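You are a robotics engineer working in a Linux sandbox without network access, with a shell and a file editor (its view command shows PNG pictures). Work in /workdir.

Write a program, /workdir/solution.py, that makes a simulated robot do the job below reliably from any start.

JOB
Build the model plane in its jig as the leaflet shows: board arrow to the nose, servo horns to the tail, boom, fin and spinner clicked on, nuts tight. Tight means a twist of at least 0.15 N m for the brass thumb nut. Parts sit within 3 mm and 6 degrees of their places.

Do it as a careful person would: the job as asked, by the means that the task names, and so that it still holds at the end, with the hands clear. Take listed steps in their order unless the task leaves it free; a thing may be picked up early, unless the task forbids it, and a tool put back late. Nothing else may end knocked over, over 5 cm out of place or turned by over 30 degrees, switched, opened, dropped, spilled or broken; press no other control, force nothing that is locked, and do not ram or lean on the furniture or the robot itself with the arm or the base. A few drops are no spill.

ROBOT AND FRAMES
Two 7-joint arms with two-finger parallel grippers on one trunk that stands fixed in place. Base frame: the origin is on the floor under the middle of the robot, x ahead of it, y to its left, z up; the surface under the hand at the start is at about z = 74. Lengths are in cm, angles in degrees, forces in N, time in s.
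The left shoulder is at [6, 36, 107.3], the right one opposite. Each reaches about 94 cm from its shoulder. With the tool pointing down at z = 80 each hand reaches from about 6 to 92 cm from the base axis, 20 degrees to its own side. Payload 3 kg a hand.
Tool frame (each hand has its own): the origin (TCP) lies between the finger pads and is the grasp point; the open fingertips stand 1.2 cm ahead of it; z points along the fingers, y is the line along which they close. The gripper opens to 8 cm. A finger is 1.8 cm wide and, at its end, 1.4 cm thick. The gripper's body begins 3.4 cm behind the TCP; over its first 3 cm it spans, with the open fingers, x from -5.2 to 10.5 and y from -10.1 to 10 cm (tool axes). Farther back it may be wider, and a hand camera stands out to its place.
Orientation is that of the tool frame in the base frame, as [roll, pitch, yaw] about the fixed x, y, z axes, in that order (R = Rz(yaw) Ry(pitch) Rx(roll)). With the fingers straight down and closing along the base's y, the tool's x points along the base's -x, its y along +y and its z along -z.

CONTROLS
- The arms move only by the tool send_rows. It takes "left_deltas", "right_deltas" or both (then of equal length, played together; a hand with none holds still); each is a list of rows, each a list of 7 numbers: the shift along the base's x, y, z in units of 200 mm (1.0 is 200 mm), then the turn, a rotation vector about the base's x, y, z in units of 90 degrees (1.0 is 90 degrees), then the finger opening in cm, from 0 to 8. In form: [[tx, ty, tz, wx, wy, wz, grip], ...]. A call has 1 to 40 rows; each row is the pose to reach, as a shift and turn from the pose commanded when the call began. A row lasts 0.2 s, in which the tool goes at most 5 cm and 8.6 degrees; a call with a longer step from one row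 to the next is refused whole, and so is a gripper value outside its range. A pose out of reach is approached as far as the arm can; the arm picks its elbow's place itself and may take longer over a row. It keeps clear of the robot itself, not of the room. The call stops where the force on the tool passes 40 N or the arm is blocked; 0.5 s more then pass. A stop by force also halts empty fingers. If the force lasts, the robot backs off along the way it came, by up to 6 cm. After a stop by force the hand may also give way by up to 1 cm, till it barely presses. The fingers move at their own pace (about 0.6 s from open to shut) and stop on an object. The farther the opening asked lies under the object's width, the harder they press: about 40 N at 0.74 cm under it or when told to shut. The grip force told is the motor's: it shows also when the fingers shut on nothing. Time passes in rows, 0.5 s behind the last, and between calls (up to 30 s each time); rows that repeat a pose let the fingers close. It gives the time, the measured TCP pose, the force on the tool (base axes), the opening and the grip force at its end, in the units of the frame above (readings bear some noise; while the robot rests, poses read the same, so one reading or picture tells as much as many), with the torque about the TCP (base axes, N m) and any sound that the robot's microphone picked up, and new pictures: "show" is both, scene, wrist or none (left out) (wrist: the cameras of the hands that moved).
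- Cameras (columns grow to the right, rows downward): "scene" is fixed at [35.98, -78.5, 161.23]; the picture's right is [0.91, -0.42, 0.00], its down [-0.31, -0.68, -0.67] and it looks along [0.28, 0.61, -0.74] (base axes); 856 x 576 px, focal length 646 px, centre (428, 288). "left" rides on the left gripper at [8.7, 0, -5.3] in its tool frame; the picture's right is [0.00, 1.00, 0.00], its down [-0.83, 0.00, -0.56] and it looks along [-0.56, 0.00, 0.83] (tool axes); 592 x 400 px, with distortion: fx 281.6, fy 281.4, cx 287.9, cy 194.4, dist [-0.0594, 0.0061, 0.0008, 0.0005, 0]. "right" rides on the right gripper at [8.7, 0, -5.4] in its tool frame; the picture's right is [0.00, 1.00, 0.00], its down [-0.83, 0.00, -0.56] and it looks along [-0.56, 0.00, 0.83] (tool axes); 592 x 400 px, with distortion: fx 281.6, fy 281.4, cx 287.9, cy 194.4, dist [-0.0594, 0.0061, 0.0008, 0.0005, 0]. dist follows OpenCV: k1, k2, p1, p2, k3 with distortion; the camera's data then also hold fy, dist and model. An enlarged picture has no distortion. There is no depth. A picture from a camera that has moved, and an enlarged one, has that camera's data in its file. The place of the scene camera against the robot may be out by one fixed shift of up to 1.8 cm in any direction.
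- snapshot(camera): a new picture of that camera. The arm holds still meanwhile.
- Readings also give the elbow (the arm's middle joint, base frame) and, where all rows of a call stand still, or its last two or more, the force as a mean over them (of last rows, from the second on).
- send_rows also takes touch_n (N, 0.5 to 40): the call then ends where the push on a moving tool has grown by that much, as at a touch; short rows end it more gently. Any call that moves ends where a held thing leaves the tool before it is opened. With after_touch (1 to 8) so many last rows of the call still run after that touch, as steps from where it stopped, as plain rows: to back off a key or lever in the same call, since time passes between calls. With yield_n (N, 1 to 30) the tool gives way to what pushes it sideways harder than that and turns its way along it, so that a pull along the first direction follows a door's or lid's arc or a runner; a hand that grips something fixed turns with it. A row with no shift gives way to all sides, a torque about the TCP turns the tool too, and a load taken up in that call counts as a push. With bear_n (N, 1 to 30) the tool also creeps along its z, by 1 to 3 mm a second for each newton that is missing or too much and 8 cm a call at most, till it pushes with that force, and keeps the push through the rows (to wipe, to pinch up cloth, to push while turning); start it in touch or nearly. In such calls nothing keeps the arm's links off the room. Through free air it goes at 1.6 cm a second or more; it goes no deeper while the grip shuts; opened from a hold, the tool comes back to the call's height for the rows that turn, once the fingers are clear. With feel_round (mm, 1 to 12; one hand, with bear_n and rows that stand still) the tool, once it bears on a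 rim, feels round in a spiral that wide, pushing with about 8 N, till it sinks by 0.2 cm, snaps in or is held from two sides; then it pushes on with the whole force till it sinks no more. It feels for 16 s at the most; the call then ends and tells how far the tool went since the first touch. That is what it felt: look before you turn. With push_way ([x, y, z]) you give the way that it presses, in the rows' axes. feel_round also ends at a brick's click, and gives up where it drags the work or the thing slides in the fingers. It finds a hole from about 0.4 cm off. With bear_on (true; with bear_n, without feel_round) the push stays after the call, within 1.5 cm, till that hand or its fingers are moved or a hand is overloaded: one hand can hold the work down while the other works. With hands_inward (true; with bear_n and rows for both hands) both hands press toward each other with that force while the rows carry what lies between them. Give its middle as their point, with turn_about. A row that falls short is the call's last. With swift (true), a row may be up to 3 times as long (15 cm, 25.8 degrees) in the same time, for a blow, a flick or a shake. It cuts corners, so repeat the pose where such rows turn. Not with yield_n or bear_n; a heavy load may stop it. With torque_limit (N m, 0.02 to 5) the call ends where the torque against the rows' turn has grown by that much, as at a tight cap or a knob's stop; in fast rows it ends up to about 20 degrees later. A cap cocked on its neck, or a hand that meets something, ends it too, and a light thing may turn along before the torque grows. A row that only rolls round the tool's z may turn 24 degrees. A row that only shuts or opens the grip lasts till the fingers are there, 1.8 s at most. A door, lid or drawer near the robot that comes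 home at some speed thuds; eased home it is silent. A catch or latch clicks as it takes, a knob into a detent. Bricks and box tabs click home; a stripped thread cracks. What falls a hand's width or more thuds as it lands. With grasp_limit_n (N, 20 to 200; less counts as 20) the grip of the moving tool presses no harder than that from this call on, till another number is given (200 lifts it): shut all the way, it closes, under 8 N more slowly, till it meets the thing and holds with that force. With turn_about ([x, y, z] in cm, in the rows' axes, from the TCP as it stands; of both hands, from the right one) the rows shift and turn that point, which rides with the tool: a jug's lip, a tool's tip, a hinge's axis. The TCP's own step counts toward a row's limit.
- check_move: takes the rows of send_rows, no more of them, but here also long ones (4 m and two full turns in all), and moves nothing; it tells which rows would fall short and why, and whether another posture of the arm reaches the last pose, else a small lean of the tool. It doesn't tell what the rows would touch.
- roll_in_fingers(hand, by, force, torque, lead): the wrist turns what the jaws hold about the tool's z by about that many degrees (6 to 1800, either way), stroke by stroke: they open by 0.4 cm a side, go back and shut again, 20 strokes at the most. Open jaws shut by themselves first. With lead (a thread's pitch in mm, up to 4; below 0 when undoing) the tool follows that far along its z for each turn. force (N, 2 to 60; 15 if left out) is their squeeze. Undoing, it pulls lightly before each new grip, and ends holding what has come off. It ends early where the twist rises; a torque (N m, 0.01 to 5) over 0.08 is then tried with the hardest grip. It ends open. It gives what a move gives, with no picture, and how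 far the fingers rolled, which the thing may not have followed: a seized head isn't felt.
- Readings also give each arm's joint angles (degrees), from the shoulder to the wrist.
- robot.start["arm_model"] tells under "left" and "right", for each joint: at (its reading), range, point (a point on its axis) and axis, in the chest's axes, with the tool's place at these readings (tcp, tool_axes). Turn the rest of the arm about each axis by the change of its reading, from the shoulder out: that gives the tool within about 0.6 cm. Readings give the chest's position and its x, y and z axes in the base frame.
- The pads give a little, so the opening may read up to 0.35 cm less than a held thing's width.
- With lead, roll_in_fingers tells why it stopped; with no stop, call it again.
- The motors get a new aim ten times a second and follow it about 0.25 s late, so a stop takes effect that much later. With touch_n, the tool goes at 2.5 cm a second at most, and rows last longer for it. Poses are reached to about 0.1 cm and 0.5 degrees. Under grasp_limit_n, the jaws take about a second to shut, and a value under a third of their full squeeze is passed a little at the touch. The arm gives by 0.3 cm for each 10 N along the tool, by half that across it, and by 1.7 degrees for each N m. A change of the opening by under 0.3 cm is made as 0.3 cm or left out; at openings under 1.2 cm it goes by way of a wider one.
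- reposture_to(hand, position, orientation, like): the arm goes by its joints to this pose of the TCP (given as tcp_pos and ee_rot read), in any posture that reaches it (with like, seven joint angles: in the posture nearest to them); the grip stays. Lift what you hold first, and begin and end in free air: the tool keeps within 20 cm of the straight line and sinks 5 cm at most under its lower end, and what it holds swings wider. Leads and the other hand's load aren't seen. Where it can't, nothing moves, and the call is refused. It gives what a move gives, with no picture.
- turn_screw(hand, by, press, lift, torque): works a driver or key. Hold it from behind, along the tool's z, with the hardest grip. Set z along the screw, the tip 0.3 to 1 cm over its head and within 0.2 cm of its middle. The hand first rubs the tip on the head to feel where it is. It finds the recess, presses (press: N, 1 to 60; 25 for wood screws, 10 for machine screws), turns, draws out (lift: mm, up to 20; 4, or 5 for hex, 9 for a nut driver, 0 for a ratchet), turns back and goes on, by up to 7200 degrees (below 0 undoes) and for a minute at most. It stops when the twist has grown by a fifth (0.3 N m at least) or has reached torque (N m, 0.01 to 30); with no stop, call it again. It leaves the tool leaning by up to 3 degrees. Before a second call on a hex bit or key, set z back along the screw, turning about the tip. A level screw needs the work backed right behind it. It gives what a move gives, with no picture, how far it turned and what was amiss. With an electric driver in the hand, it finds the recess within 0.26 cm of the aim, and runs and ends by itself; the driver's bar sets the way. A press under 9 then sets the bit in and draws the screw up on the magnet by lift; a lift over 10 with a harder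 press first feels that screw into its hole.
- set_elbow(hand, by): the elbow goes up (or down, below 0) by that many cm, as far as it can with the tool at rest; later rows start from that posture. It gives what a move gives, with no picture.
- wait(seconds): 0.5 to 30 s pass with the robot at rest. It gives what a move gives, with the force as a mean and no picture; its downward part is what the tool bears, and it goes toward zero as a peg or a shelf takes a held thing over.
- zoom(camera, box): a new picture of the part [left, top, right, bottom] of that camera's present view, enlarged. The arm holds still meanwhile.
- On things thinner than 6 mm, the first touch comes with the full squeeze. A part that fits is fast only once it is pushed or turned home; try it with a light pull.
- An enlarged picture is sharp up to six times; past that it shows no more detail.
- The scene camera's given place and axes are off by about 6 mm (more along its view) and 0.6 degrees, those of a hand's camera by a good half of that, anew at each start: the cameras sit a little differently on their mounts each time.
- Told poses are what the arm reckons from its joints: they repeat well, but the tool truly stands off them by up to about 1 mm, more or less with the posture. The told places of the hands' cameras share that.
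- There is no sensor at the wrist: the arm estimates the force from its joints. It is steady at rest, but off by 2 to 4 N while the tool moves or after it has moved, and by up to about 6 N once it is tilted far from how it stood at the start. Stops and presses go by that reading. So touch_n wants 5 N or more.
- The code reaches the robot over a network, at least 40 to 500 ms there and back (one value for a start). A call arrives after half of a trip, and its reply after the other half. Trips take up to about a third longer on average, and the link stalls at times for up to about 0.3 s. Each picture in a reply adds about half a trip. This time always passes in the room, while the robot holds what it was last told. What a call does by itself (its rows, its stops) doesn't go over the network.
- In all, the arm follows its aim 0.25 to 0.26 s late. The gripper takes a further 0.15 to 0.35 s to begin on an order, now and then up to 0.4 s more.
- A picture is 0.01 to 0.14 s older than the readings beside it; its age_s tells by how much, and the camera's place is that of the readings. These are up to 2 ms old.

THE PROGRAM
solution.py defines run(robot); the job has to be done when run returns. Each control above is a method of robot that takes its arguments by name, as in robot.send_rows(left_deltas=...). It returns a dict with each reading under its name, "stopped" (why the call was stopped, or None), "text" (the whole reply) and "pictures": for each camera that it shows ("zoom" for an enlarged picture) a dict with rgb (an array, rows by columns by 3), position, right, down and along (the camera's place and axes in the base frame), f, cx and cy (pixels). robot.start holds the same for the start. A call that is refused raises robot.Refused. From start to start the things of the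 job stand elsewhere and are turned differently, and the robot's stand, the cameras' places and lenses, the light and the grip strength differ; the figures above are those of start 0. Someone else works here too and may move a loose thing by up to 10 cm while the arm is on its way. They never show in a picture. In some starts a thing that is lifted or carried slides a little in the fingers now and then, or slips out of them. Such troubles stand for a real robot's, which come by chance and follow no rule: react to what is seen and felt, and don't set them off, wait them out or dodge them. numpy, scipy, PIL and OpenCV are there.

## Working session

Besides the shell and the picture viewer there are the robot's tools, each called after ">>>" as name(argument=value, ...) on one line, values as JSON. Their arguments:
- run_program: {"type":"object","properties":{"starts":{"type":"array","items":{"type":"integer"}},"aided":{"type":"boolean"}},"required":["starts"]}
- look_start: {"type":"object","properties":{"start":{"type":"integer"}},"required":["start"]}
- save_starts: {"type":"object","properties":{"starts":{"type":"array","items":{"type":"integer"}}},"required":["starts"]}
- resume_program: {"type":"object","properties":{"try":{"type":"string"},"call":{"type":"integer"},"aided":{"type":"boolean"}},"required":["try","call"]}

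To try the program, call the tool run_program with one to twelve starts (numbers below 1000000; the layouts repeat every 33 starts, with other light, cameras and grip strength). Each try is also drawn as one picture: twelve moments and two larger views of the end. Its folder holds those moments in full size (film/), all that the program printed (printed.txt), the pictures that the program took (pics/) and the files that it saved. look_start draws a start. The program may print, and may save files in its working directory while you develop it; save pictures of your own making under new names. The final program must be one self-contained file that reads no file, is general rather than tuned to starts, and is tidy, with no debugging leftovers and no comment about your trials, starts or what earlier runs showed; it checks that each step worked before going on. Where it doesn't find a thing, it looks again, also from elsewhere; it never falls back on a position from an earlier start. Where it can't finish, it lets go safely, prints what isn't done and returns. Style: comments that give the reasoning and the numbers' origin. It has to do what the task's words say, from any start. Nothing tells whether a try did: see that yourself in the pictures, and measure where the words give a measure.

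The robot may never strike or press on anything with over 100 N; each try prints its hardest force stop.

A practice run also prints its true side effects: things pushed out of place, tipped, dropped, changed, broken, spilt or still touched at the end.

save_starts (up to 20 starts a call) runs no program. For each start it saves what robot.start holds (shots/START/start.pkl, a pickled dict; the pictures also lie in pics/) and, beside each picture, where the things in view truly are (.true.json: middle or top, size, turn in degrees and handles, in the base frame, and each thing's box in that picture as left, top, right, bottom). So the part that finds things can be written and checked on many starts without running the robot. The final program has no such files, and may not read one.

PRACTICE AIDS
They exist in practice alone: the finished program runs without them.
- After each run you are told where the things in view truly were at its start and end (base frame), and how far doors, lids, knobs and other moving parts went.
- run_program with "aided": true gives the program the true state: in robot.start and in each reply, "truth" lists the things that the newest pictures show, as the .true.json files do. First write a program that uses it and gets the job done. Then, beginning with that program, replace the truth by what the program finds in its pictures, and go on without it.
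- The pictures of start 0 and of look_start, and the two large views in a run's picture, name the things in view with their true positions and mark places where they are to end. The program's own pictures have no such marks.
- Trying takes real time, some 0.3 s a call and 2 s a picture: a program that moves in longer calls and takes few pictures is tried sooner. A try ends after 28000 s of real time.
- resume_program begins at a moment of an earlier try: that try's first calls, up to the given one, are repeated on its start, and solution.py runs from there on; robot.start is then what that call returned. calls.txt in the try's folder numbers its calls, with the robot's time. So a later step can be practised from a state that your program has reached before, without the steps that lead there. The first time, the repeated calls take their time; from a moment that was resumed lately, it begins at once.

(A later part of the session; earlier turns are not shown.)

```bash
cd /workdir && cat src/j_job.py
```

```text
# ----------------------------------------------------------------------------------------------
# The job: taking parts, setting them down or in place, and checking each of these.
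# ----------------------------------------------------------------------------------------------

# With fewer edge points than these in view, a part counts as hidden.
FEW = 40


class Job(Planner):
    def take_stock(self):
        """Finds the jig, the leaflet and the parts, and how the cameras truly sit."""
        self.plane = self.find_jig([Picture(self.robot.start["pictures"][arm.side], arm.camera, fingers(arm.tool, arm.gap))
                                    for arm in self.arms])
        # Nothing on the bench is higher than the leaflet's 25 cm, so these moves need no map.
        for x, y, z in ((46, 24, 112), (38, 26, 122), (56, 28, 116)):
            if self.plane is None:
                for arm, s in zip(self.arms, (1, -1)):
                    T = shift(x, s * y, z) @ DOWN
                    arm.swing_to(arm.chain.posture(T)[0], T)
                self.plane = self.find_jig([arm.picture() for arm in self.arms])
        if self.plane is None:
            raise Trouble("the jig wasn't found")
        pictures = []
        for round in range(3):
            pictures += self.survey(round)
            if self.calibrate(pictures):
                self.leaflet = self.find_leaflet(pictures)
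                self.locate([part for part in self.parts if part.T is None], pictures, dropped=round > 0)
                if self.leaflet is not None and all(part.T is not None for part in self.parts):
                    return
        if self.leaflet is None:
            raise Trouble("the fuselage and the leaflet didn't both show clearly")

    def views(self, arm, part, T, near):
        """Pictures of a part in the pose T: a close one round the point `near`, and a whole one if the part is large."""
        if part.shape.radius < 4:
            return [arm.picture(apply(T, part.shape.middle), part.shape.radius + 0.3)]
        return [arm.picture(near, 3.0), arm.picture()]

    def lies_free(self, part, pictures):
        """Whether the part shows clearly on the table in these pictures, and leans on nothing."""
        return self.locate([part], pictures, dropped=True) and self.settle(part, part.T, pictures, 0.3).support > 0.5 \
            and self.obstacles(part).gap(part.shape, part.T) > 0.3

    def proud(self, step, T):
        """How far out a part in the pose T stands on its pegs or in its pocket; None if it doesn't stand there."""
        seat, out = self.target(step)
        proud = (T - seat)[:3, 3] @ out
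        return proud if -0.4 < proud < step.lead - 0.3 and step.kind.same(T, shift(*proud * out) @ seat, 0.3, 8) else None

    def lies_otherwise(self, step, pictures):
        """Whether the step's part is found where a fall may have left it: in its place, on the jig or the plane,
        or where it showed only weakly on the table.  The likeliest places get a close look from three sides."""
        part, (seat, out), table = step.part, self.target(step), self.plane[2, 3]
        guesses = [] if part.T is None else [part.T]
        guesses += [shift(*cm * out) @ seat for cm in np.arange(0, step.lead + 0.5, 0.5)] + self.aloft(part, pictures)
        fits = sorted((self.settle(part, T, pictures, 0.7, True) for T in guesses), key=lambda fit: -fit.proof)
        part.T = None
        twins = [other.T for other in self.parts if other.kind is part.kind and other.T is not None]
        fits = [fit for fit in fits if fit.proof > 0.33 and not any(part.kind.same(fit.T, T, 0.6, 181) for T in twins)]
        for _ in range(3):
            if not fits:
                break
            middle = apply(fits[0].T, part.shape.middle)
            here = [fit for fit in fits if part.kind.same(fit.T, fits[0].T, 1 + part.shape.radius / 2, 181)]
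            fits, close = [fit for fit in fits if fit not in here], list(self.look_round(middle, part.shape.radius + 1))
            best = max((self.settle(part, fit.T, close, 0.6, True) for fit in here[:12]), key=lambda fit: fit.proof)
            best = self.settle(part, best.T, close, 0.3, True)
            proud, flat = self.proud(step, best.T), part.kind.settled(best.T, table)
            self.log("  aloft", part.kind.name, f"{here[0].proof:.2f} {best.proof:.2f}/{best.count}", show(inv(self.plane) @ best.T), proud, self.obstacles(part).gap(part.shape, best.T))
            if best.proof > 0.45:
                if proud is not None:
                    part.T, part.pushes = shift(*proud * out) @ part.kind.nearest(seat, best.T), 1
                else:
                    part.T = flat if part.kind.same(best.T, flat, 0.3, 6) else best.T
                return True
        return False

    def search(self, step):
        """Looks for a part that isn't where it was thought to be: round where it was last, then all over the table."""
        part, pictures = step.part, []
        for picture in () if part.last_seen is None else self.look_round(np.r_[part.last_seen[:2], self.plane[2, 3]]):
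            pictures.append(picture)
            if len(pictures) > 1 and self.lies_free(part, pictures):
                return
        for round in range(4):
            if pictures and self.lies_otherwise(step, pictures):
                return
            pictures = self.survey(round) if round < 3 else []
            if pictures and self.lies_free(part, pictures):
                return
        raise Failure(f"the {part.kind.name} wasn't found")

    def sight(self, arm, part, move, T, slack):
        """The pose of a part that is about to be taken, from a close look; it was thought to be T."""
        site = move.site
        fit = self.settle(part, T, self.views(arm, part, T, apply(T, site)), slack)
        self.log("  sight", f"{fit.support:.2f}/{fit.count}", fit.moved[:3], np.degrees(fit.moved[3:]))
        if fit.count < FEW or part.pushes and fit.support < 0.45:
            # The plane is in the camera's way, or a part in its place shows edge on: what was seen before has to do.
            fit.T = T
        elif fit.support < 0.45:
            part.lose(apply(T, part.shape.middle))
            raise Trouble("it isn't where it was")
        if part.kind.round and abs(T[2, 2]) > 0.7:
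            # A round part shows no turn about its axis.
            fit.T = shift(*(apply(fit.T, site) - apply(T, site))) @ T
        part.T = part.kind.grounded(part.kind.nearest(fit.T, T), apply(T, part.shape.points)[:, 2].min())
        # The slant of a small round part is hard to see, and matters little.
        if not part.kind.same(part.T, T, 0.8 * slack, (25 if part.kind.round else 10) * slack):
            raise Trouble("it has moved a little")
        return part.T

    def close_in(self, arm, tool):
        arm.go(tool @ shift(0, 0, -3.0))
        left = np.linalg.norm(arm.feel(tool, 8, 0.4))
        if left > 0.25:
            self.touches.append(tool[:3, 3])
            raise Trouble(f"the hand touched something {left:.1f} cm early")

    def approach(self, part, move):
        """Brings the open hand to a part.  As that may be moved meanwhile, it is looked at again on the way."""
        arm = move.arm
        self.park(self.other(arm))
        self.travel(arm, *move.hover)
        arm.jaws(move.opening)
        T = self.sight(arm, part, move, move.source, 0.5)
        if isinstance(move, Push):
            T = shift(*apply(T, move.site) - apply(move.source, move.site)) @ move.source
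        if min(self.obstacles(part).hand_gaps(T @ move.hold, move.opening)) < -0.1:
            raise Trouble("it lies a little otherwise, and leaves no room for that grip")
        self.close_in(arm, T @ move.hold)

    def take(self, part, move):
        """Grips a part, after a last look just before the jaws shut."""
        arm, site = move.arm, move.site
        self.approach(part, move)
        self.sight(arm, part, move, part.T, 0.35)
        # Cardboard buckles under the jaws' full force.  Along its chord even their least limit, 20 N, dents it,
        # which draws its holes together; jaws that are only asked for 0.35 cm less than its length press with 11 N.
        chordwise = part.kind.card and move.grip.axis == 0
        arm.shut(20 if move.grip.askew or part.kind.card else 200, move.grip.thickness - 0.35 if chordwise else 0)
        self.log("  shut", "gap %.2f of %.2f" % (arm.gap, move.grip.width), arm.reply[arm.side + "_grasp_force"])
        # The pads give by up to 0.35 cm, and a round part sinks into their grooves.
        if not (arm.holds and move.grip.thickness - 0.55 < arm.gap < move.grip.width + 0.15):
            raise Trouble(f"the jaws shut to {arm.gap:.1f} cm, not {move.grip.thickness:.1f} cm")
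        # Shutting centres the part between the pads and turns its faces square to them.
        off = apply(inv(arm.tool) @ part.T, site) - apply(inv(move.hold), site)
        part.in_hand = shift(*off * (1, 0, 1)) @ inv(move.hold)

    def check_hold(self, arm, part, pictures):
        """Measures how the part sits in the fingers, and returns whether it was in view for that.
        It can slide along the pads and turn about their normal."""
        T, others = arm.tool @ part.in_hand, self.things(part)
        firm = Fit(part.shape, T, pictures, (0.07, 0.06, 0.07, 0.7, 1.0, 0.7), 0.25, arm.tool, arm.tool[:3, 3], others)
        slid = Fit(part.shape, T, pictures, (0.5, 0.06, 0.5, 1.0, 10, 1.0), 1.0, arm.tool, arm.tool[:3, 3], others)
        fit = slid if slid.support > firm.support + 0.06 else firm
        self.log("  hold", f"{firm.support:.2f} {slid.support:.2f}/{firm.count}", firm.moved[:3], np.degrees(firm.moved[3:]), slid.moved[:3], np.degrees(slid.moved[3:]))
        if firm.count < FEW:
            return False
        if fit.support < 0.4:
            raise Trouble("it doesn't show in the fingers as it should")
        part.in_hand = inv(arm.tool) @ fit.T
        return True

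    def base_seen(self, step, pictures, part_pose):
        """How far off these pictures show what the step's part goes on: this takes out the arm's own error."""
        base, where = step.on and step.on.part, self.target(step)[0][:3, 3]
        shape, T = (base.shape, base.T) if base else (FUSELAGE, self.plane)
        others = [thing for thing in self.things(step.part, base) if thing[0] is not shape] + [(step.kind.shape, part_pose)]
        fit = Fit(shape, T, pictures, (0.12, 0.12, 0.1, *[0.7 if base else 0.2] * 3), 0.3, pivot=where, others=others)
        self.log("  base", f"{fit.support:.2f}/{fit.count}", fit.moved[:3], np.degrees(fit.moved[3:]), np.sqrt(np.diag(fit.covariance))[:3] * 10)
        return fit.T @ inv(T) if fit.support > 0.35 else np.eye(4)

    def let_go(self, arm, part, opening):
        part.T, part.in_hand = arm.tool @ part.in_hand, None
        arm.jaws(opening)
        arm.back_off(HOVER / 2)

    def set_down(self, part, move, T):
        """Sets the held part down on the table, in about the pose T."""
        arm = move.arm
        self.travel(arm, shift(0, 0, 3) @ T @ move.hold, part=part)
        self.check_hold(arm, part, self.views(arm, part, arm.tool @ part.in_hand, arm.tool[:3, 3]))
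        tool = part.kind.grounded(T @ move.hold @ part.in_hand, self.plane[2, 3] + 0.04) @ inv(part.in_hand)
        arm.go(shift(0, 0, 0.8) @ tool, 1.0)
        left = np.linalg.norm(arm.feel(tool))
        self.log("  down", left)
        if left > 0.5:
            self.touches.append(tool[:3, 3])
            raise Trouble(f"it touched something {left:.1f} cm over the table")
        self.let_go(arm, part, move.release)
        part.T = part.kind.settled(part.T, self.plane[2, 3])

    def draw_out(self, part, move):
        """Draws the held part along and lets it go.  How it lies then is left to a new look."""
        arm = move.arm
        arm.go(shift(0, 0, move.LIFT) @ arm.aim)
        left = arm.feel(move.goal @ inv(move.source) @ arm.aim, 8, 0.6)
        self.log("  drawn", left)
        arm.feel(shift(0, 0, -move.LIFT) @ arm.aim)
        self.let_go(arm, part, move.release)
        self.park(arm)
        part.lose(apply(part.T, part.shape.middle))

    def shove(self, part, push, stick=None):
        """Pushes a part along, gently, with the finger or stick that stands behind it.  It is left to a new look."""
        arm, start = push.arm, push.arm.aim
        left = arm.feel(push.goal @ inv(push.source) @ start, 8, 0.6)
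        self.log("  pushed", left)
        part.T = arm.aim @ inv(start) @ part.T
        try:
            arm.go(shift(*-0.4 * push.way) @ arm.aim, 0.4)
            arm.back_off(HOVER / 2)
            self.park(arm, stick)
        finally:
            part.lose(apply(part.T, part.shape.middle))

    def rake(self, arm, stick, part):
        """Pushes a part out of its corner with the long part that was just taken."""
        self.park(arm, stick)
        self.check_hold(arm, stick, self.views(arm, stick, arm.tool @ stick.in_hand, arm.tool[:3, 3]))
        push = self.push(part, [arm], 0.05, (stick.shape, stick.in_hand))
        if push:
            self.log(part.kind.name, "rake", describe(push))
            self.travel(arm, *push.hover, part=stick)
            self.close_in(arm, push.source @ push.hold)
            self.shove(part, push, stick)

    def push_in(self, arm, tool, out, searching):
        """Pushes against `out`, if need be feeling round for the holes; returns how far the hand then is from `tool`."""
        arm.bear(-out, 12, **({"feel_round": 3} if searching else {}))
        self.log("  on", "left %.2f" % ((arm.tool - tool)[:3, 3] @ out), apply(inv(tool), arm.tool[:3, 3]), arm.force, arm.clicked, said(arm))
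        return (arm.tool - tool)[:3, 3] @ out

    def insert(self, step, move):
        """Brings the held part onto its pegs or into its pocket, aiming by pictures that show both."""
        arm, part = move.arm, step.part
        seat, out = self.target(step)
        self.travel(arm, *move.above, part=part)
        for attempt in range(3):
            pictures = self.views(arm, part, arm.tool @ part.in_hand, arm.tool[:3, 3])
            pictures += [arm.picture(seat[:3, 3] + step.lead / 2 * out, 4.5)] if len(pictures) < 2 else []
            if not self.check_hold(arm, part, pictures):
                # The propeller's blade can stand between camera and spinner; from farther out it doesn't.
                self.travel(arm, shift(*6 * out) @ move.above[0], part=part)
                self.check_hold(arm, part, self.views(arm, part, arm.tool @ part.in_hand, arm.tool[:3, 3]))
                self.travel(arm, *move.above, part=part)
            goal = self.base_seen(step, pictures, arm.tool @ part.in_hand) @ move.goal
            tool, way = goal @ inv(part.in_hand), np.linalg.norm(move.put.out) - 1
            arm.go(shift(*(way + 0.4) * out) @ tool, 0.4)
            left = -arm.feel(tool) @ out
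            self.log("  in", "left %.2f of %.2f" % (left, way), arm.force, (arm.reply["stopped"] or "")[:60], arm.clicked)
            if left > 0.15 and step.fix != "thread":
                # It stands on the tips of its pegs, or only rubs on them.
                left = self.push_in(arm, tool, out, left > way - 0.45)
                if 1.4 < left < way - 0.45:
                    # A wing meets its second peg 2.9 cm after the first.
                    left = self.push_in(arm, tool, out, True)
            # A nut sinks 0.4 cm over the stud's tip before it meets the thread.
            if left < way - (0.25 if step.fix == "thread" else 0.45):
                return
            arm.go(shift(*(way + 1) * out) @ tool, 0.5)
        raise Trouble("it doesn't go in")

    def press(self, arm, step):
        """Pushes the held part home; one that has to click, harder each time till it does."""
        if arm.opening and step.fix == "click":
            arm.shut(20)
        for newtons in (14, 22, 30) if step.fix == "click" else (8,):
            arm.bear(-self.target(step)[1], newtons)
            self.log("  press", newtons, arm.tool[:3, 3], arm.force, said(arm))
            if arm.clicked:
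                break

    def tighten(self, arm):
        """Runs a nut down its 1 mm thread.  0.25 N m leaves room for the wrist's error over the 0.15 asked for."""
        for _ in range(6):
            reply = arm.call("roll_in_fingers", hand=arm.side, by=1800, force=15, torque=0.25, lead=1.0)
            arm.aim, arm.opening, arm.grasp = arm.tool, arm.gap, None
            self.log("  roll", arm.tool[:3, 3], arm.gap, said(arm))
            if reply["stopped"]:
                return "torque asked" in reply["stopped"]
        return False

    def check_seat(self, arm, step, fast):
        """Looks at the part in its place, and returns how far out it stands along its way in.
        One that was heard or felt to be `fast` is there even if it shows badly."""
        part, (seat, out) = step.part, self.target(step)
        axes = pose(np.c_[unit(np.cross(self.plane[:3, 1], out)), self.plane[:3, 1], out], (0, 0, 0))
        felt = (part.T - seat)[:3, 3] @ out
        for back in (0, 6):
            if back:
                self.travel(arm, shift(*back * out) @ arm.aim)
            pictures = self.views(arm, part, part.T, seat[:3, 3])
            pictures += [arm.picture(seat[:3, 3], 4.5)] if len(pictures) < 2 else []
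            drift = self.base_seen(step, pictures, part.T)
            home, others = drift @ part.kind.nearest(seat, part.T), [(shape, drift @ T) for shape, T in self.things(part)]
            # What stopped short in the hand may still stand there, or may have dropped home since.
            fits = {cm: Fit(part.shape, shift(*cm * out) @ home, pictures, (0.06, 0.06, 0.4, 1.5, 1.5, 1.5), 0.7, axes,
                            home[:3, 3] + cm * out, others) for cm in ((0, felt) if felt > 0.9 and not fast else (0,))}
            start, fit = max(fits.items(), key=lambda item: item[1].support)
            if fit.count >= FEW:
                break
        self.log("  seat", f"{fit.support:.2f}/{fit.count}", fit.moved[:3] + start * Z, np.degrees(fit.moved[3:]))
        if fit.support < 0.4 and not fast:
            part.lose(seat[:3, 3])
            raise Trouble("it doesn't show in its place")
        # Pegs and pockets leave less slant than a picture from above can tell.
        moved = fit.moved * (1, 1, 1, 0, 0, 1) * (fit.support >= 0.4)
        part.T = inv(drift) @ fit.frame @ nudge(moved) @ inv(fit.frame) @ shift(*start * out) @ home
        return start + moved[2]

    def mount(self, step, move):
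        """Puts the held part in its place, or pushes it on there, and checks that it is home and fast."""
        arm, part = move.arm, step.part
        arm.clicked = False
        if not part.pushes:
            self.insert(step, move)
        if step.fix == "thread":
            fast = self.tighten(arm)
        else:
            if part.pushes or (step.fix == "click" or step.level) and not move.put.short:
                self.press(arm, step)
            fast = arm.clicked and step.fix == "click"
        part.pushes += 1
        self.let_go(arm, part, move.release)
        proud = self.check_seat(arm, step, fast)
        # The task allows 0.3 cm; a picture tells the depth to about 0.1.
        if fast and proud > 0.4:
            raise Failure(f"the {part.kind.name} is stuck {proud:.1f} cm short of its place")
        part.mounted = fast or step.fix is None and proud < 0.22

    def carry_out(self, part, move):
        """Makes a move and returns whether it went well.  If not, it gets to a state that the job can go on from."""
        self.log(part.kind.name, "mount" if move.put.step else "stick" if move.put.errand else type(move).__name__.lower(), describe(move))
        try:
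            if isinstance(move, Push):
                self.approach(part, move)
                self.shove(part, move)
            else:
                self.take(part, move)
                if move.put.step:
                    self.mount(move.put.step, move)
                elif isinstance(move, Drag):
                    self.draw_out(part, move)
                else:
                    if move.put.errand:
                        part.T = move.goal
                        self.rake(move.arm, part, move.put.errand)
                    self.set_down(part, move, move.goal)
            self.checkpoint()
            return True
        except Trouble as trouble:
            print(f"{part.kind.name}: {trouble}")
            self.log("  TROUBLE", trouble)
            self.failed.append(move)
            self.recover(part, move)
            self.checkpoint()
            return False

    def make_room(self, step, waiting, room):
        """Moves a neighbour of the step's part away, if that helps; returns whether it does."""
        blocker = self.blocker(step, waiting, room)
        if blocker:
            self.log(step.kind.name, "blocked by", blocker.kind.name)
            self.advance(blocker, False, (*waiting, step))
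        return bool(blocker)

    def free(self, step, waiting):
        """Does something for a part that the hand can't get at: moves a neighbour away, or else pushes it with a
        finger that has very little room, or else with the boom or the bridge.  Returns whether there was a way."""
        part = step.part
        arms = sorted(self.arms, key=lambda arm: np.linalg.norm(arm.chain.shoulder - part.T[:3, 3]))
        if self.make_room(step, waiting, 0.2):
            return True
        push = self.push(part, arms, 0.1)
        if push:
            self.carry_out(part, push)
        if push or self.make_room(step, waiting, 0.1):
            return True
        sticks = [other for kind in (BOOM, BRIDGE) for other in self.parts if other.kind is kind and other is not part and not other.mounted]
        for arm, stick in itertools.product(arms, sticks):
            for _ in range(4):
                self.find_lost()
                move = self.stick_move(stick, arm, part)
                went = move and self.carry_out(stick, move)
                if part.T is None:
                    return True
                if not move or went and move.put.errand:
                    break
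        return False

    def find_lost(self):
        """Looks for the parts whose poses are unknown.  After a touch where all should be free, the loose parts
        round there are checked first, as one of them may have been moved."""
        while self.touches:
            pictures = list(self.look_round(np.r_[self.touches.pop()[:2], self.plane[2, 3]]))
            for part in [part for part in self.parts if part.T is not None and not (part.mounted or part.pushes)]:
                fit = self.settle(part, part.T, pictures, 0.4)
                self.log("  review", part.kind.name, f"{fit.support:.2f}/{fit.count}", fit.moved[:3])
                if fit.count >= FEW and (fit.support < 0.45 or not part.kind.same(fit.T, part.T, 0.3, 25)):
                    part.lose(apply(part.T, part.shape.middle))
        for step in self.steps:
            if step.part.T is None:
                self.search(step)

    def attempt(self, step, mounting, waiting):
        """Does the next thing toward what `advance` is to do, and returns whether that is done."""
        part = step.part
        self.find_lost()
        if not (mounting or waiting or self.endangered(step)):
            return True
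        # What doesn't go home when it is pushed on twice is lifted out and put in anew.
        move = 0 < part.pushes < (5 if step.level else 3) and self.second_grip(step)
        if not move:
            if part.pushes and step.level:
                raise Failure(f"the {part.kind.name} doesn't go home on its shaft")
            part.pushes = 0
            move = mounting and self.plan(step) or self.clearing(step)
        if move:
            return self.carry_out(part, move) and bool(part.mounted or waiting)
        if not self.free(step, waiting):
            raise Failure(f"the {part.kind.name} lies where no hand can take it")
        return False

    def advance(self, step, mounting, waiting=()):
        """Mounts the step's part or, ahead of its turn, sees to it that it can be mounted then.
        If other steps are `waiting` for the room that the part takes up, it only goes out of their way."""
        for _ in range(16):
            try:
                if self.attempt(step, mounting, waiting):
                    return
            except Trouble as trouble:
                print(f"{step.kind.name}: {trouble}")
                self.log("  TROUBLE outside", trouble)
        raise Failure(f"the {step.kind.name} gave trouble time after time")

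    def lay_down(self, arm):
        """Lowers whatever the hand may hold till it touches something, and lets it go."""
        if arm.holds:
            arm.feel(shift(0, 0, TABLE + 1.3 - arm.aim[2, 3]) @ arm.aim, 6, 0.4)
            arm.jaws(arm.gap + 0.7)
            arm.back_off(HOVER / 2)

    def recover(self, part, move):
        """After a trouble the hand draws back.  A part that it still holds goes back to the table by feel alone,
        and is looked for anew like one that has slipped out."""
        arm, T, table = move.arm, move.source, self.plane[2, 3]
        if part.in_hand is None:
            arm.jaws(arm.opening if arm.grasp is None else move.opening)
            if np.linalg.norm((arm.tool - T @ move.hold)[:3, 3]) < HOVER - 1:
                arm.feel(move.hover[0], 12, 0.8)
            return
        try:
            if apply(T, part.shape.points)[:, 2].min() > table + 0.3:
                T = part.kind.grounded(shift(*self.spots(part, self.obstacles(part))[0] - apply(T, part.shape.middle)) @ T, table)
            if arm.holds:
                self.travel(arm, shift(0, 0, 6) @ T @ move.hold, part=part)
        finally:
            part.lose(arm.tool[:3, 3])
            self.lay_down(arm)

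    def build(self):
        for k, step in enumerate(self.steps):
            # From the boom on, the plane overhangs the table: first clear away what would be caught under it.
            for later in self.steps[k + 1:] if step.kind is BOOM and not step.part.mounted else ():
                self.advance(later, False)
                self.checkpoint()
            if not step.part.mounted:
                self.advance(step, True)

    def finish(self):
        """Lets go of what is still held, takes the hands clear and tells what isn't done."""
        for arm in self.arms if self.plane is not None else ():
            try:
                self.lay_down(arm)
                self.park(arm)
            except Trouble as trouble:
                print(f"The {arm.side} hand isn't clear: {trouble}")
        left = [step.kind.name for step in self.steps if not step.part.mounted]
        print(f"Not mounted: {', '.join(left)}." if left else "The plane is built.")

    def checkpoint(self):
        pass
```

```bash
cd /workdir && cat src/f_arm.py src/h_bench.py
```

```text
# ----------------------------------------------------------------------------------------------
# Keeping clear of things, and moving an arm.
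# ----------------------------------------------------------------------------------------------

class Trouble(Exception):
    """A step went wrong and may be tried again; the message says what was seen or felt."""


class Refusal(Trouble):
    """The robot refused a call, and nothing moved."""


class Failure(Exception):
    """The job can't go on."""


class Obstacles:
    """Things to keep clear of, as (shape, pose) pairs, in a room whose table and walls go with the plane's frame."""

    # The wall behind the tail stands 65 cm or more from the tray's middle, the one behind the leaflet 45 cm.
    WALLS = np.array([(1, 0, 0, 64.5), (0, -1, 0, 44)], float)

    def __init__(self, plane, things, far=2.5):
        self.plane, self.things, self.far = plane, things, far
        self.points = np.vstack([apply(T, shape.cloud) for shape, T in things]).astype(np.float32)
        self.walls = self.WALLS @ inv(plane)

    def beside(self, shape, T):
        """These obstacles and one more."""
        return Obstacles(self.plane, [*self.things, (shape, T)], self.far)

    def around(self, point, radius):
        """Leaves out, for speed, what lies farther from that point."""
        self.points = self.points[np.linalg.norm(self.points - point, axis=1) < radius]
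        return self

    @cached_property
    def tree(self):
        return cKDTree(self.points)

    def walled(self, points, radii=0):
        """The gap of these balls to the walls and the table."""
        walls = (points @ self.walls[:, :3].T + self.walls[:, 3]).min(1)
        return (np.minimum(walls, points[:, 2] - self.plane[2, 3]) - radii).min()

    def _local(self, T, low, high):
        local = (self.points - T[:3, 3].astype(np.float32)) @ T[:3, :3].astype(np.float32)
        for k in range(3):
            local = local[(local[:, k] > low[k] - self.far) & (local[:, k] < high[k] + self.far)]
        return local

    def gap(self, shape, T):
        """The gap between a shape and the things, up to `far`."""
        local = self._local(T, shape.middle - shape.size / 2, shape.middle + shape.size / 2)
        return -shape.depth(local).max(initial=-self.far)

    def hand_gaps(self, T, opening):
        """The gaps of the fingers to things, and of the gripper's body to things, table and walls."""
        local = self._local(T, (-5.2, -10.3, -17), (10.75, 10.3, 1.2))
        near = local[(np.abs(local[:, 0]) < 1 + self.far) & (local[:, 2] > -3.4 - self.far)]
        near[:, 1] = np.abs(near[:, 1]) - opening / 2
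        tips = -FINGER.depth(near[near[:, 1] < 2.6 + self.far]).max(initial=-self.far)
        body = -PALM.depth(local[local[:, 2] < -3.4 + self.far]).max(initial=-self.far)
        return tips, min(body, self.walled(apply(T, PALM.points)))

    def arm_gap(self, balls, other):
        """The gap of an arm's balls to the room and the things; to the other arm's balls 4 cm more are kept."""
        centres, radii = balls
        apart = np.linalg.norm(centres[:, None] - other[0], axis=2) - radii[:, None] - other[1] - 4
        things = self.tree.query(centres[2:], distance_upper_bound=12)[0] - radii[2:]
        return min(apart.min(), things.min(), self.walled(centres, radii + 1))


class Arm:
    """One arm with its gripper and camera.  `aim` and `opening` are what was last commanded, `tool` and `gap` what
    was last read.  While the jaws are shut on something, `grasp` is the gap that they should keep."""

    def __init__(self, robot, side):
        self.robot, self.side = robot, side
        self.chain, self.camera = Chain(robot.start, side), Camera()
        self.read(robot.start)
        self.aim, self.opening, self.grasp, self.clicked = self.tool, 8.0, None, False
        lens = robot.start["pictures"][side]
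        self.lens = Picture(lens, self.camera)
        self.mount = inv(self.tool) @ self.lens.told
        # It waits high up by its own shoulder, where the other arm never needs to go.
        self.parking = (shift(33, 35, 112) if side == "left" else shift(30, -50, 112)) @ DOWN
        self.parked = self.chain.posture(self.parking)[0]

    @property
    def is_parked(self):
        return np.linalg.norm((self.aim - self.parking)[:3, 3]) < 1

    @property
    def holds(self):
        return self.grasp is not None and self.gap > self.opening + 0.09

    def balls(self, q):
        """Balls round the arm with its gripper, shoulder and foot, for the other arm to avoid."""
        (centres, radii), shoulder = self.chain.balls(q), self.chain.shoulder
        more = apply(self.chain.forward(q), (2, 0, -6)), (shoulder + centres[0]) / 2, shoulder, shoulder - 14 * Z, shoulder - 28 * Z
        return np.vstack([centres, *more]), np.r_[radii, 11, 10, 11, 10, 12]

    def read(self, reply):
        value = {key[len(self.side) + 1:]: reply[key] for key in reply if key.startswith(self.side + "_")}
        self.tool = pose(Rotation.from_euler("xyz", value["ee_rot"], degrees=True).as_matrix(), value["tcp_pos"])
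        self.q, self.gap = np.array(value["joint angles"], float), value["finger_gap"]
        self.force = np.array(value.get("mean force", value["contact_force"]), float)
        self.reply = reply

    def call(self, control, **arguments):
        try:
            reply = getattr(self.robot, control)(**arguments)
        except self.robot.Refused as refusal:
            raise Refusal(f"the {self.side} arm refused {control}: {refusal}")
        if self.side + "_tcp_pos" in reply:
            self.read(reply)
        self.clicked |= any(sound in str(reply.get("heard")) for sound in ("snap", "click"))
        return reply

    def watch_grasp(self):
        """The robot tells when a part leaves the jaws, but not when they catch it again by a thinner section."""
        if self.grasp is not None and ("left the tool" in (self.reply["stopped"] or "") or abs(self.gap - self.grasp) > 0.25):
            # The jaws take a second to shut on whatever is still between them.
            self.call("wait", seconds=1)
            self.grasp = self.gap
            raise Trouble("it has slid in the fingers" if self.holds else "it has slipped out of the fingers")

    def rows(self, poses, opening=None, **options):
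        """Goes through the poses; returns why it was stopped, if it was."""
        if opening is not None:
            self.opening, self.grasp = float(np.clip(opening, 0, 8)), None
        deltas = [[*((T - self.aim)[:3, 3] / 20), *(rotvec(T @ inv(self.aim)) / (np.pi / 2)), self.opening] for T in poses]
        reply = self.call("send_rows", **{self.side + "_deltas": np.array(deltas).tolist()}, **options)
        self.aim = self.tool if reply["stopped"] else poses[-1]
        self.watch_grasp()
        return reply["stopped"]

    def line(self, T, step=3.0, start=None):
        """Poses from the aim to T, at most `step` cm and twice as many degrees apart."""
        start = self.aim if start is None else start
        count = int(np.clip(np.ceil(max(np.linalg.norm((T - start)[:3, 3]), angle_between(T, start) / 2) / step), 1, 30))
        return [blend(start, T, (k + 1) / count) for k in range(count)]

    def go(self, T, step=1.5, **options):
        """Goes straight to T, where nothing should be in the way."""
        if np.abs(T - self.aim).max() > 1e-4 and self.rows(self.line(T, step), **options):
            raise Trouble(self.reply["stopped"])

    def feel(self, T, newtons=6.0, step=0.2):
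        """Goes slowly toward T till it touches something; returns how far it still is from there."""
        start, way = self.aim, (T - self.aim)[:3, 3]
        if self.rows(self.line(T, step), touch_n=newtons):
            self.aim = blend(start, T, (self.tool - start)[:3, 3] @ way / (way @ way + 1e-9))
        return (T - self.tool)[:3, 3]

    def bear(self, way, newtons, **options):
        """Pushes that way with this force, going along as far as things give."""
        if not self.rows([self.aim] * 3, bear_n=newtons, push_way=way.tolist(), **options):
            # Arm and trunk give by some 0.45 mm a newton, so the pose commanded is left that much deeper.
            self.aim = shift(*0.045 * newtons * way) @ self.tool

    def back_off(self, cm):
        """Draws the hand back along its fingers.  Whatever it pressed on, it then rests at the pose commanded."""
        stopped = self.rows(self.line(self.tool @ shift(0, 0, -cm), 0.6, self.tool))
        self.aim = self.tool
        if stopped:
            raise Trouble(stopped)

    def jaws(self, opening):
        if abs(opening - self.opening) > 0.01:
            self.rows([self.aim], opening)

    def shut(self, newtons, opening=0.0):
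        self.rows([self.aim] * 2, opening, grasp_limit_n=newtons)
        self.grasp = self.gap

    def swing_to(self, q, T, depth=0):
        """Goes by its joints to the posture q of the pose T, in two halves where the robot refuses the whole."""
        try:
            reply = self.call("reposture_to", hand=self.side, position=T[:3, 3].tolist(), like=q.tolist(),
                              orientation=Rotation.from_matrix(T[:3, :3]).as_euler("xyz", degrees=True).tolist())
        except Refusal:
            if depth > 1:
                raise
            half = (self.q + q) / 2
            self.swing_to(half, self.chain.forward(half), depth + 1)
            return self.swing_to(q, T, depth + 1)
        self.aim = self.tool if reply["stopped"] else T
        self.watch_grasp()
        if reply["stopped"]:
            raise Trouble(reply["stopped"])

    def camera_pose(self, T):
        return T @ self.mount @ self.camera.error

    def picture(self, middle=None, radius=0.0):
        """A picture: the whole view, or enlarged round a ball.  Past six times, it would show no more detail."""
        if middle is None:
            data = self.call("snapshot", camera=self.side)["pictures"][self.side]
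        else:
            size, local = np.array([self.lens.width, self.lens.height]), apply(inv(self.camera_pose(self.tool)), middle)
            span = size * np.clip(2 * radius * self.lens.f / max(local[2], 3) / size[1], 1 / 6, 1)
            corner = np.clip(self.lens.pixels(local) - span / 2, 0, size - span)
            box = np.r_[np.floor(corner), np.minimum(np.ceil(corner + span), size)].astype(int).tolist()
            data = self.call("zoom", camera=self.side, box=box)["pictures"]["zoom"]
        return Picture(data, self.camera, fingers(self.tool, self.gap))


# ----------------------------------------------------------------------------------------------
# The bench: what stands where, and free moves between those things.
# ----------------------------------------------------------------------------------------------

STAND = Shape(FUSELAGE.solids + JIG.solids, step=0.2)


def looking(arm, eye, at, up):
    """The tool pose that puts the arm's camera at `eye`, looking at a point, with the picture's top toward `up`."""
    along = unit(np.subtract(at, eye))
    right = unit(np.cross(along, up))
    return pose(np.c_[right, np.cross(along, right), along], eye) @ inv(arm.mount @ arm.camera.error)


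class Bench:
    def __init__(self, robot):
        self.robot = robot
        self.arms = [Arm(robot, side) for side in ("left", "right")]
        self.plane, self.leaflet, self.parts = None, None, [Part(kind) for kind in KIT]
        self.random = np.random.default_rng(0)

    def things(self, *but):
        fixed = [(FUSELAGE, self.plane), (JIG, self.plane), (NEXT_BENCH, self.plane), (LEAFLET, self.leaflet)]
        return [(shape, T) for shape, T in fixed + [(p.shape, p.T) for p in self.parts if p not in but] if T is not None]

    def obstacles(self, *but):
        return Obstacles(self.plane, self.things(*but))

    def log(self, *words):
        print(*words)

    def other(self, arm):
        return self.arms[arm is self.arms[0]]

    def room(self, arm, T, q, obstacles, opening, load=None):
        """The least gap round an arm in this posture, while the other is parked; `load` is (shape, pose in the tool)."""
        other = self.other(arm)
        # The balls are generous, and the fingertips end 1.2 cm ahead of the TCP.
        gaps = [*obstacles.hand_gaps(T, opening), T[2, 3] - self.plane[2, 3] - 1.2,
                obstacles.arm_gap(arm.chain.balls(q), other.balls(other.parked)) + 2.5]
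        if load is not None:
            shape, place = load[0], T @ load[1]
            gaps += [obstacles.gap(shape, place), apply(place, shape.points)[:, 2].min() - self.plane[2, 3]]
        return min(gaps)

    def way_out(self, arm, T, start, *among, spare=2.0):
        """The nearest pose and posture with that much room to spare that a straight line leads to from these, or None."""
        least = self.room(arm, T, start, *among)
        if least >= spare:
            return T, start
        back, aside = -T[:3, 2], self.plane[:3, 1] * np.sign(apply(inv(self.plane), T[:3, 3])[1])
        for way in unit([Z, Z + back, back, Z + aside, Z + 3 * aside, Z + unit(arm.chain.shoulder - T[:3, 3])]):
            q = start
            for distance in (0.6, 1.3, *np.arange(2.1, 18, 1.2)):
                here, last = shift(*distance * way) @ T, q
                q = arm.chain.posture(here, last, 1)[0]
                room = -1 if q is None or np.abs(q - last).max() > 25 else self.room(arm, here, q, *among)
                if room >= spare:
                    return here, q
                if room < min(least - 0.05, 0.25) - (2 - spare) / 4:
                    break
        return None

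    def route(self, arm, start, end, *among, spare=2.0):
        """Poses and postures that lead from start to end, or None.  The first and the last leg are straight; between
        them the arm goes by its joints, on a path that is known to about a cm, and as low as there is room."""
        def raised(T, q, z):
            # Far out, the arm can only rise by drawing in as well.
            for back in (0, 3, 6, 10):
                high = shift(*back * unit((arm.chain.shoulder - T[:3, 3]) * (1, 1, 0)) + (0, 0, z - T[2, 3])) @ T
                posture = arm.chain.posture(high, q)[0]
                if posture is not None:
                    return high, posture
            return None, None

        first = self.way_out(arm, *start, *among, spare=spare)
        last = self.room(arm, *end, *among) > -0.2 and self.way_out(arm, *end, *among, spare=spare)
        for z in self.plane[2, 3] + np.array([0, 12, 16, 20, 25, 30, 36]) if first and last else ():
            way = [first] + [raised(T, q, z) for T, q in (first, last) if z > T[2, 3] + 1] + [last]
            if all(q is not None for _, q in way):
                path = np.vstack([np.linspace(a, b, int(np.abs(b - a)[:6].sum() / 3 + abs(b - a)[6] / 8) + 2)
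                                  for (_, a), (_, b) in zip(way, way[1:])])
                if all(self.room(arm, arm.chain.forward(q), q, *among) > spare - 0.5 for k in range(5) for q in path[k::5]):
                    return way + [end]
        return None

    def way(self, arm, T, q, part):
        """A route from where the arm is.  Moves are planned with 2 cm to spare; some of that may be used up
        where things turn out a little otherwise."""
        among = self.obstacles(part), arm.gap, None if part is None else (part.shape, part.in_hand)
        routes = (self.route(arm, (arm.tool, arm.q), (T, q), *among, spare=spare) for spare in (2.0, 1.5) if q is not None)
        return next(filter(None, routes), None)

    def travel(self, arm, T, q=None, part=None):
        """Takes the arm, and the part that it may hold, through free air to the pose T; if need be by the parking place."""
        q = arm.chain.posture(T)[0] if q is None else q
        way = self.way(arm, T, q, part)
        if not way and q is not None and T is not arm.parking:
            self.park(arm, part)
            arm.jaws(arm.opening if part else 8)
            way = self.way(arm, T, q, part)
        if not way:
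            raise Trouble(f"no free way for the {arm.side} arm")
        if way[0][0] is not arm.tool:
            arm.go(way[0][0])
        for place, posture in way[1:-1]:
            arm.swing_to(posture, place)
        arm.go(T)

    def park(self, arm, part=None):
        """Where the map shows no way out, the hand feels its way back along its fingers, and then upward."""
        if not arm.is_parked:
            for retreat in (-arm.tool[:3, 2], Z, Z):
                if self.way(arm, arm.parking, arm.parked, part):
                    break
                arm.feel(shift(*4 * retreat) @ arm.aim, 8, 0.6)
            self.travel(arm, arm.parking, arm.parked, part)

    def find_jig(self, pictures):
        """The plane's frame, from the jig's wood and then from the edges of jig and fuselage."""
        views = [View(picture, []) for picture in pictures]
        wood = Pattern(Shape(JIG.solids + [box(-13, 13, -4.5, 4.5, 6.58, 9.13, "lid")]), np.eye(4), "wood", 700)
        # The task gives the table's height; the jig stands before the robot with the nose to its right.
        trials = np.array(list(itertools.product(range(40, 86, 2), range(-30, 41, 2), np.radians(range(-110, -69, 8)))))
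        right, seen = wood.agreement(views, trials, TABLE)
        best = trials[np.argmax(right - 0.4 * seen)]
        _, share, T = max(wood.search(views, best, TABLE, best[2:]), default=(0, 0, np.eye(4)))
        fit = Fit(STAND, T, pictures, (1, 1, 0.3, 1e-3, 1e-3, 3), 1.2)
        return fit.T if share > 0.45 and fit.support > 0.42 else None

    def stations(self, arm):
        """Where the camera takes stock: over both sides of the jig, then close to the fuselage from three sides."""
        s = 1 if arm.side == "right" else -1
        outer, inner, mid = 37 * s - 3, 12 * s - 3, 3 * s
        return [((outer, -19, 40), (outer, -15, 0), -Y), ((inner, -19, 40), (inner, -15, 0), -Y),
                ((mid, -11, 27), (mid, 0, 8), -Y), ((mid + 11 * s, 0, 27), (mid, 0, 8), s * X),
                ((mid, 10, 27), (mid, 0, 8), Y), ((inner, 16, 36), (inner, 13, 0), Y), ((outer, 16, 36), (outer, 13, 0), Y)]

    def look_from(self, arm, eye, at, up):
        """Takes the camera there, or as far toward there as the arm goes with ease; returns whether it went."""
        obstacles = self.obstacles()
        for back, rise in sorted(itertools.product(np.arange(0, 20, 2.5), (0, 4, 8)), key=sum):
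            T = looking(arm, eye + back * unit((arm.chain.shoulder - eye) * (1, 1, 0)) + rise * Z, at, up)
            q, strain = arm.chain.posture(T)
            if strain < 4 and self.room(arm, T, q, obstacles, arm.gap) >= 2 \
                    and self.route(arm, (arm.aim, arm.q), (T, q), obstacles, arm.gap):
                self.travel(arm, T, q)
                return True
        return False

    def look_round(self, point, radius=None):
        """Yields pictures of a place from three sides: whole ones, or else enlarged to that radius."""
        arm = min(self.arms, key=lambda arm: np.linalg.norm(arm.chain.shoulder - point))
        self.park(self.other(arm))
        arm.jaws(8)
        for angle in (0, 80, -80):
            side = apply(turn(Z, angle), unit((arm.chain.shoulder - point) * (1, 1, 0)))
            if self.look_from(arm, point + 28 * Z + 11 * side, point, side):
                yield arm.picture(point, radius) if radius else arm.picture()

    def survey(self, round):
        """Pictures of the whole table.  Later rounds look from aside, behind and under what hid a thing before."""
        pictures, aside = [], np.array([(0, 0, 0), (7, -9, -2), (-7, 5, -2)][round])
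        for arm in self.arms:
            self.park(self.other(arm))
            arm.jaws(8)
            for eye, at, up in self.stations(arm):
                if self.look_from(arm, *apply(self.plane, [eye + aside, at]), self.plane[:3, :3] @ up):
                    pictures.append(arm.picture())
        return pictures

    def calibrate(self, pictures):
        """Finds the plane's frame and both cameras' true mounts from the fuselage as each picture shows it."""
        cameras = [arm.camera for arm in self.arms]
        for slack in (2.0, 0.5, 0.3):
            # The task gives the mounts' scatter, and that the table is level and at z = 74.
            spread = np.r_[9, 9, 0.1, 1e-5, 1e-5, 1, np.tile([0.4, 0.4, 0.6, 0.007, 0.007, 0.007], 2)]
            so_far = np.r_[0, 0, self.plane[2, 3] - TABLE, 0, 0, 0,
                           np.ravel([(camera.error[:3, 3], rotvec(camera.error)) for camera in cameras])]
            sightings = []
            for picture in pictures:
                fit = Fit(STAND, self.plane, [picture], (1, 1, 1, 1, 1, 1), slack, pivot=self.plane[:3, 3])
                if fit.support > 0.5 and fit.count > 150:
                    # A camera that truly sits elsewhere shows the fuselage moved the other way.
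                    M = inv(fit.frame) @ picture.T
                    by_mount = np.block([[M[:3, :3], np.cross(M[:3, 3], M[:3, :3], axis=0)], [np.zeros((3, 3)), M[:3, :3]]])
                    J = np.hstack([np.eye(6)] + [-by_mount * (picture.camera is camera) for camera in cameras])
                    # The arm's own reckoning is off by some 0.6 mm and 0.08 degrees, differently in each posture.
                    wobble = by_mount @ np.diag([0.06] * 3 + [0.0014] * 3)
                    sightings.append((J, fit.moved, np.linalg.inv(fit.covariance + wobble @ wobble.T)))
            step = np.zeros(18)
            for k in range(4):
                H, b = np.diag(spread ** -2), -so_far / spread ** 2
                for J, moved, weight in sightings:
                    rest = moved - J @ step
                    weight = weight / (1 + rest @ weight @ rest / 12) if k else weight
                    H, b = H + J.T @ weight @ J, b + J.T @ weight @ moved
                step = np.linalg.solve(H, b)
            self.plane = shift(*step[:3]) @ self.plane @ turn(Z, np.degrees(step[5]))
            for camera, error in zip(cameras, step[6:].reshape(2, 6)):
                camera.error = camera.error @ nudge(error)
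        self.log("cal", len(sightings), show(self.plane), [show(c.error) for c in cameras], "rest", np.std([(m - J @ step)[:3] for J, m, _ in sightings], 0))
        return all(sum(J[:, k:k + 6].any() for J, _, _ in sightings) >= 3 for k in (6, 12))

    def find_leaflet(self, pictures):
        """The leaflet's pose: its face is white, and it stands behind the jig."""
        views = [View(picture, [(STAND, self.plane)]) for picture in pictures]
        face = apply(turn(X, 58), [(x, y, 0) for x in np.arange(-20.5, 21) for y in (0.5, 1.5, 3)]
                     + [(s * 20.5, y, 0) for s in SIDES for y in range(4, 14)])
        beside = [(x, y, 0) for x in np.arange(-20.5, 21) for y in (-0.5, -1.5)] \
            + [(s * x, y, 0) for s in SIDES for x in (21.5, 22.5) for y in np.arange(0, 4, 0.4)]
        trials = [self.plane @ shift(x, y, 0) @ turn(Z, a) for x in range(-12, 9) for y in np.arange(17, 31, 0.5) for a in range(-6, 7, 2)]
        contrast = np.zeros(len(trials))
        for points, sign in ((face, 1), (beside, -1)):
            points = np.array([apply(T, points) for T in trials])
            white, seen = np.sum([view.sample(0, points) for view in views], 0).sum(2)
            contrast += sign * white / (seen + 1)
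        fit = Fit(LEAFLET, trials[contrast.argmax()], pictures, (1, 1, 0.05, 0.1, 0.1, 2), 1.0, others=[(STAND, self.plane)],
                  region=lambda points: points[:, 1] < 0.63 * points[:, 2] + 0.1)
        self.log("leaflet", contrast.max(), fit.support, show(inv(self.plane) @ fit.T))
        return fit.T if contrast.max() > 0.15 and fit.support > 0.6 else None

    def on_table(self, point):
        x, y, _ = apply(inv(self.plane), point)
        return -64 < x < 54 and -43 < y < 43

    def settle(self, part, T, pictures, slack, aloft=False):
        """Fits a part to the edges in these pictures.  Only if it is `aloft` may its height and slant change."""
        near = [p for p in pictures if p.inside(p.project(apply(T, part.shape.cloud[::7])), 4).any()]
        near = sorted(near, key=lambda p: -p.scale(T[:3, 3]))[:5]
        yaw = 60 * slack / part.shape.radius
        rise, tilt = (slack, yaw) if aloft else (0.05, 4 if part.kind is SPINNER else 0.1)
        fit = Fit(part.shape, T, near, (slack, slack, rise, tilt, tilt, yaw), slack, others=self.things(part))
        fit.T = part.kind.levelled(fit.T)
        return fit

    def locate(self, parts, pictures, dropped=False):
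        """Looks for these parts in the pictures; returns whether all were found.  The others are left without a pose."""
        for part in parts:
            part.T = None
        views, table = [View(picture, self.things()) for picture in pictures], self.plane[2, 3]
        for kind in dict.fromkeys(part.kind for part in parts):
            wanted = [part for part in parts if part.kind is kind]
            patterns = itertools.chain(*kind.patterns[:None if dropped else kind.usual])
            found = [(merit, share, T, apply(T, kind.shape.middle))
                     for merit, share, T in candidates(patterns, views, table, self.on_table) if share > 0.45]
            places = []
            while found and len(places) < len(wanted) + 3:
                # Colours tell the place; whether it is this part, and which way it lies, its edges tell better.
                most, _, _, middle = found[0]
                here = [np.linalg.norm(f[3] - middle) < max(0.5 * kind.shape.radius, 1.0) for f in found]
                rivals = []
                for merit, share, T, _ in itertools.compress(found, here):
                    if merit >= most - 0.4 * abs(most) and len(rivals) < 6 and not any(kind.same(T, other, 0.5, 8) for _, other in rivals):
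                        rivals.append((share, T))
                found = [f for f, taken in zip(found, here) if not taken]
                if kind is SPINNER:
                    # Its shaded end isn't white, so the colours don't tell which way it points.
                    rivals += [(rivals[0][0], kind.grounded(shift(*middle) @ S @ kind.rests[0] @ shift(*-kind.shape.middle), table))
                               for S in spins(12)]
                fits = [(self.settle(wanted[0], T, pictures, 1.0 if kind is SPINNER else 0.6), share) for share, T in rivals]
                if not places and max(fit.support for fit, _ in fits) < 0.55:
                    # Grey faces look much like the table, which can put the colours' guess over a cm off.
                    fits += [(self.settle(wanted[0], T, pictures, 1.5), share - 0.1) for share, T in rivals[:3]]
                places.append(max(((fit.proof + 0.6 * share + 0.4 * min(most, 1), fit) for fit, share in fits), key=lambda f: f[0]))
                self.log(f"{kind.name:18s} merit {most:.2f}", " ".join(f"{s:.2f}/{f.proof:.2f}" for f, s in fits), show(places[-1][1].T))
            for _, fit in sorted(places, key=lambda f: -f[0]):
                if wanted and fit.proof > 0.4 and self.obstacles().gap(kind.shape, fit.T) > -0.4:
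                    wanted.pop(0).T = kind.grounded(fit.T, table)
                    for view in views:
                        view.strike(kind.shape, fit.T)
        return all(part.T is not None for part in parts)

    def aloft(self, part, pictures):
        """Poses in which a part's colours show on or against other things, at any height and slant."""
        kind, near = part.kind, self.obstacles(part).tree
        views = [View(picture, self.things(part)) for picture in pictures]
        for view in views:
            twins = [(p.shape, p.T) for p in self.parts if p.T is not None and p is not part and p.kind.keys[0] == kind.keys[0]]
            view.hidden = view.picture.covered(twins + view.picture.hand, 2)
        patterns = [Pattern(kind.shape, rest, key, side=side) for rest in kind.rests for key in kind.keys for side in kind.halves]
        # Among these levels are the jig's foot and the tray's floor.
        found = [(merit, T, pattern) for pattern in patterns if pattern.shows for z in np.arange(0.75, 14, 1.22)
                 for merit, _, T in candidates([pattern], views, self.plane[2, 3] + z, lambda at: near.query(at)[0] < kind.shape.radius + 1)]
        best = []
        for _, T, pattern in sorted(found, key=lambda f: -f[0]):
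            if len(best) < 24 and not any(kind.same(T, other, 2, 25) for other, _ in best):
                best.append((T, pattern))
        return [T for start, pattern in best for T in (start, pattern.slanted(views, start, self.random)[1])]
```

```bash
cd /workdir && cat dev/tail.py dev/s3.py dev/lg2.sh; cat runs/039_start140/printed.txt | head -40; grep -n "TROUBLE" runs/039_start140/log.txt
```

```text
def run(robot):
    job = Job(robot)
    try:
        job.take_stock()
        job.build()
    except (Trouble, Failure) as reason:
        print(f"The job can't be finished: {reason}.")
    finally:
        job.finish()

@guarded
def run(robot):
    job = Job(robot); harness(job)
    try:
        job.take_stock(); job.checkpoint()
        job.build()
    except (Trouble, Failure) as reason:
        print(f"The job can't be finished: {reason}.")
    finally:
        job.finish()
#!/bin/bash
# compact log: run [from [to]]
awk -v a=${2:-0} -v b=${3:-99999} '$1>=a && $1<=b' runs/$1*/log.txt | grep -E "DROP|aloft|TROUBLE|FAILED|blocked| (mount|move|push|drag|stick|rake) |  seat" | sed -E 's/ +/ /g; s/([0-9]\.[0-9]{2})[0-9]+/\1/g; s/; the commanded.*//' | cut -c1-${W:-130}
motor: it isn't where it was
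REFUSED reposture_to it found no way there; nothing moved
REFUSED reposture_to it found no way there; nothing moved
REFUSED reposture_to it found no way there; nothing moved
REFUSED reposture_to it found no way there; nothing moved
thumb nut: the left arm refused reposture_to: it found no way there; nothing moved
spinner: it doesn't show in its place
The plane is built.
765 calls, sim 1716 s, real 2105 s
136:287   TROUBLE it isn't where it was
242:570   TROUBLE the left arm refused reposture_to: it found no way there; nothing moved
303:729   TROUBLE it doesn't show in its place
```

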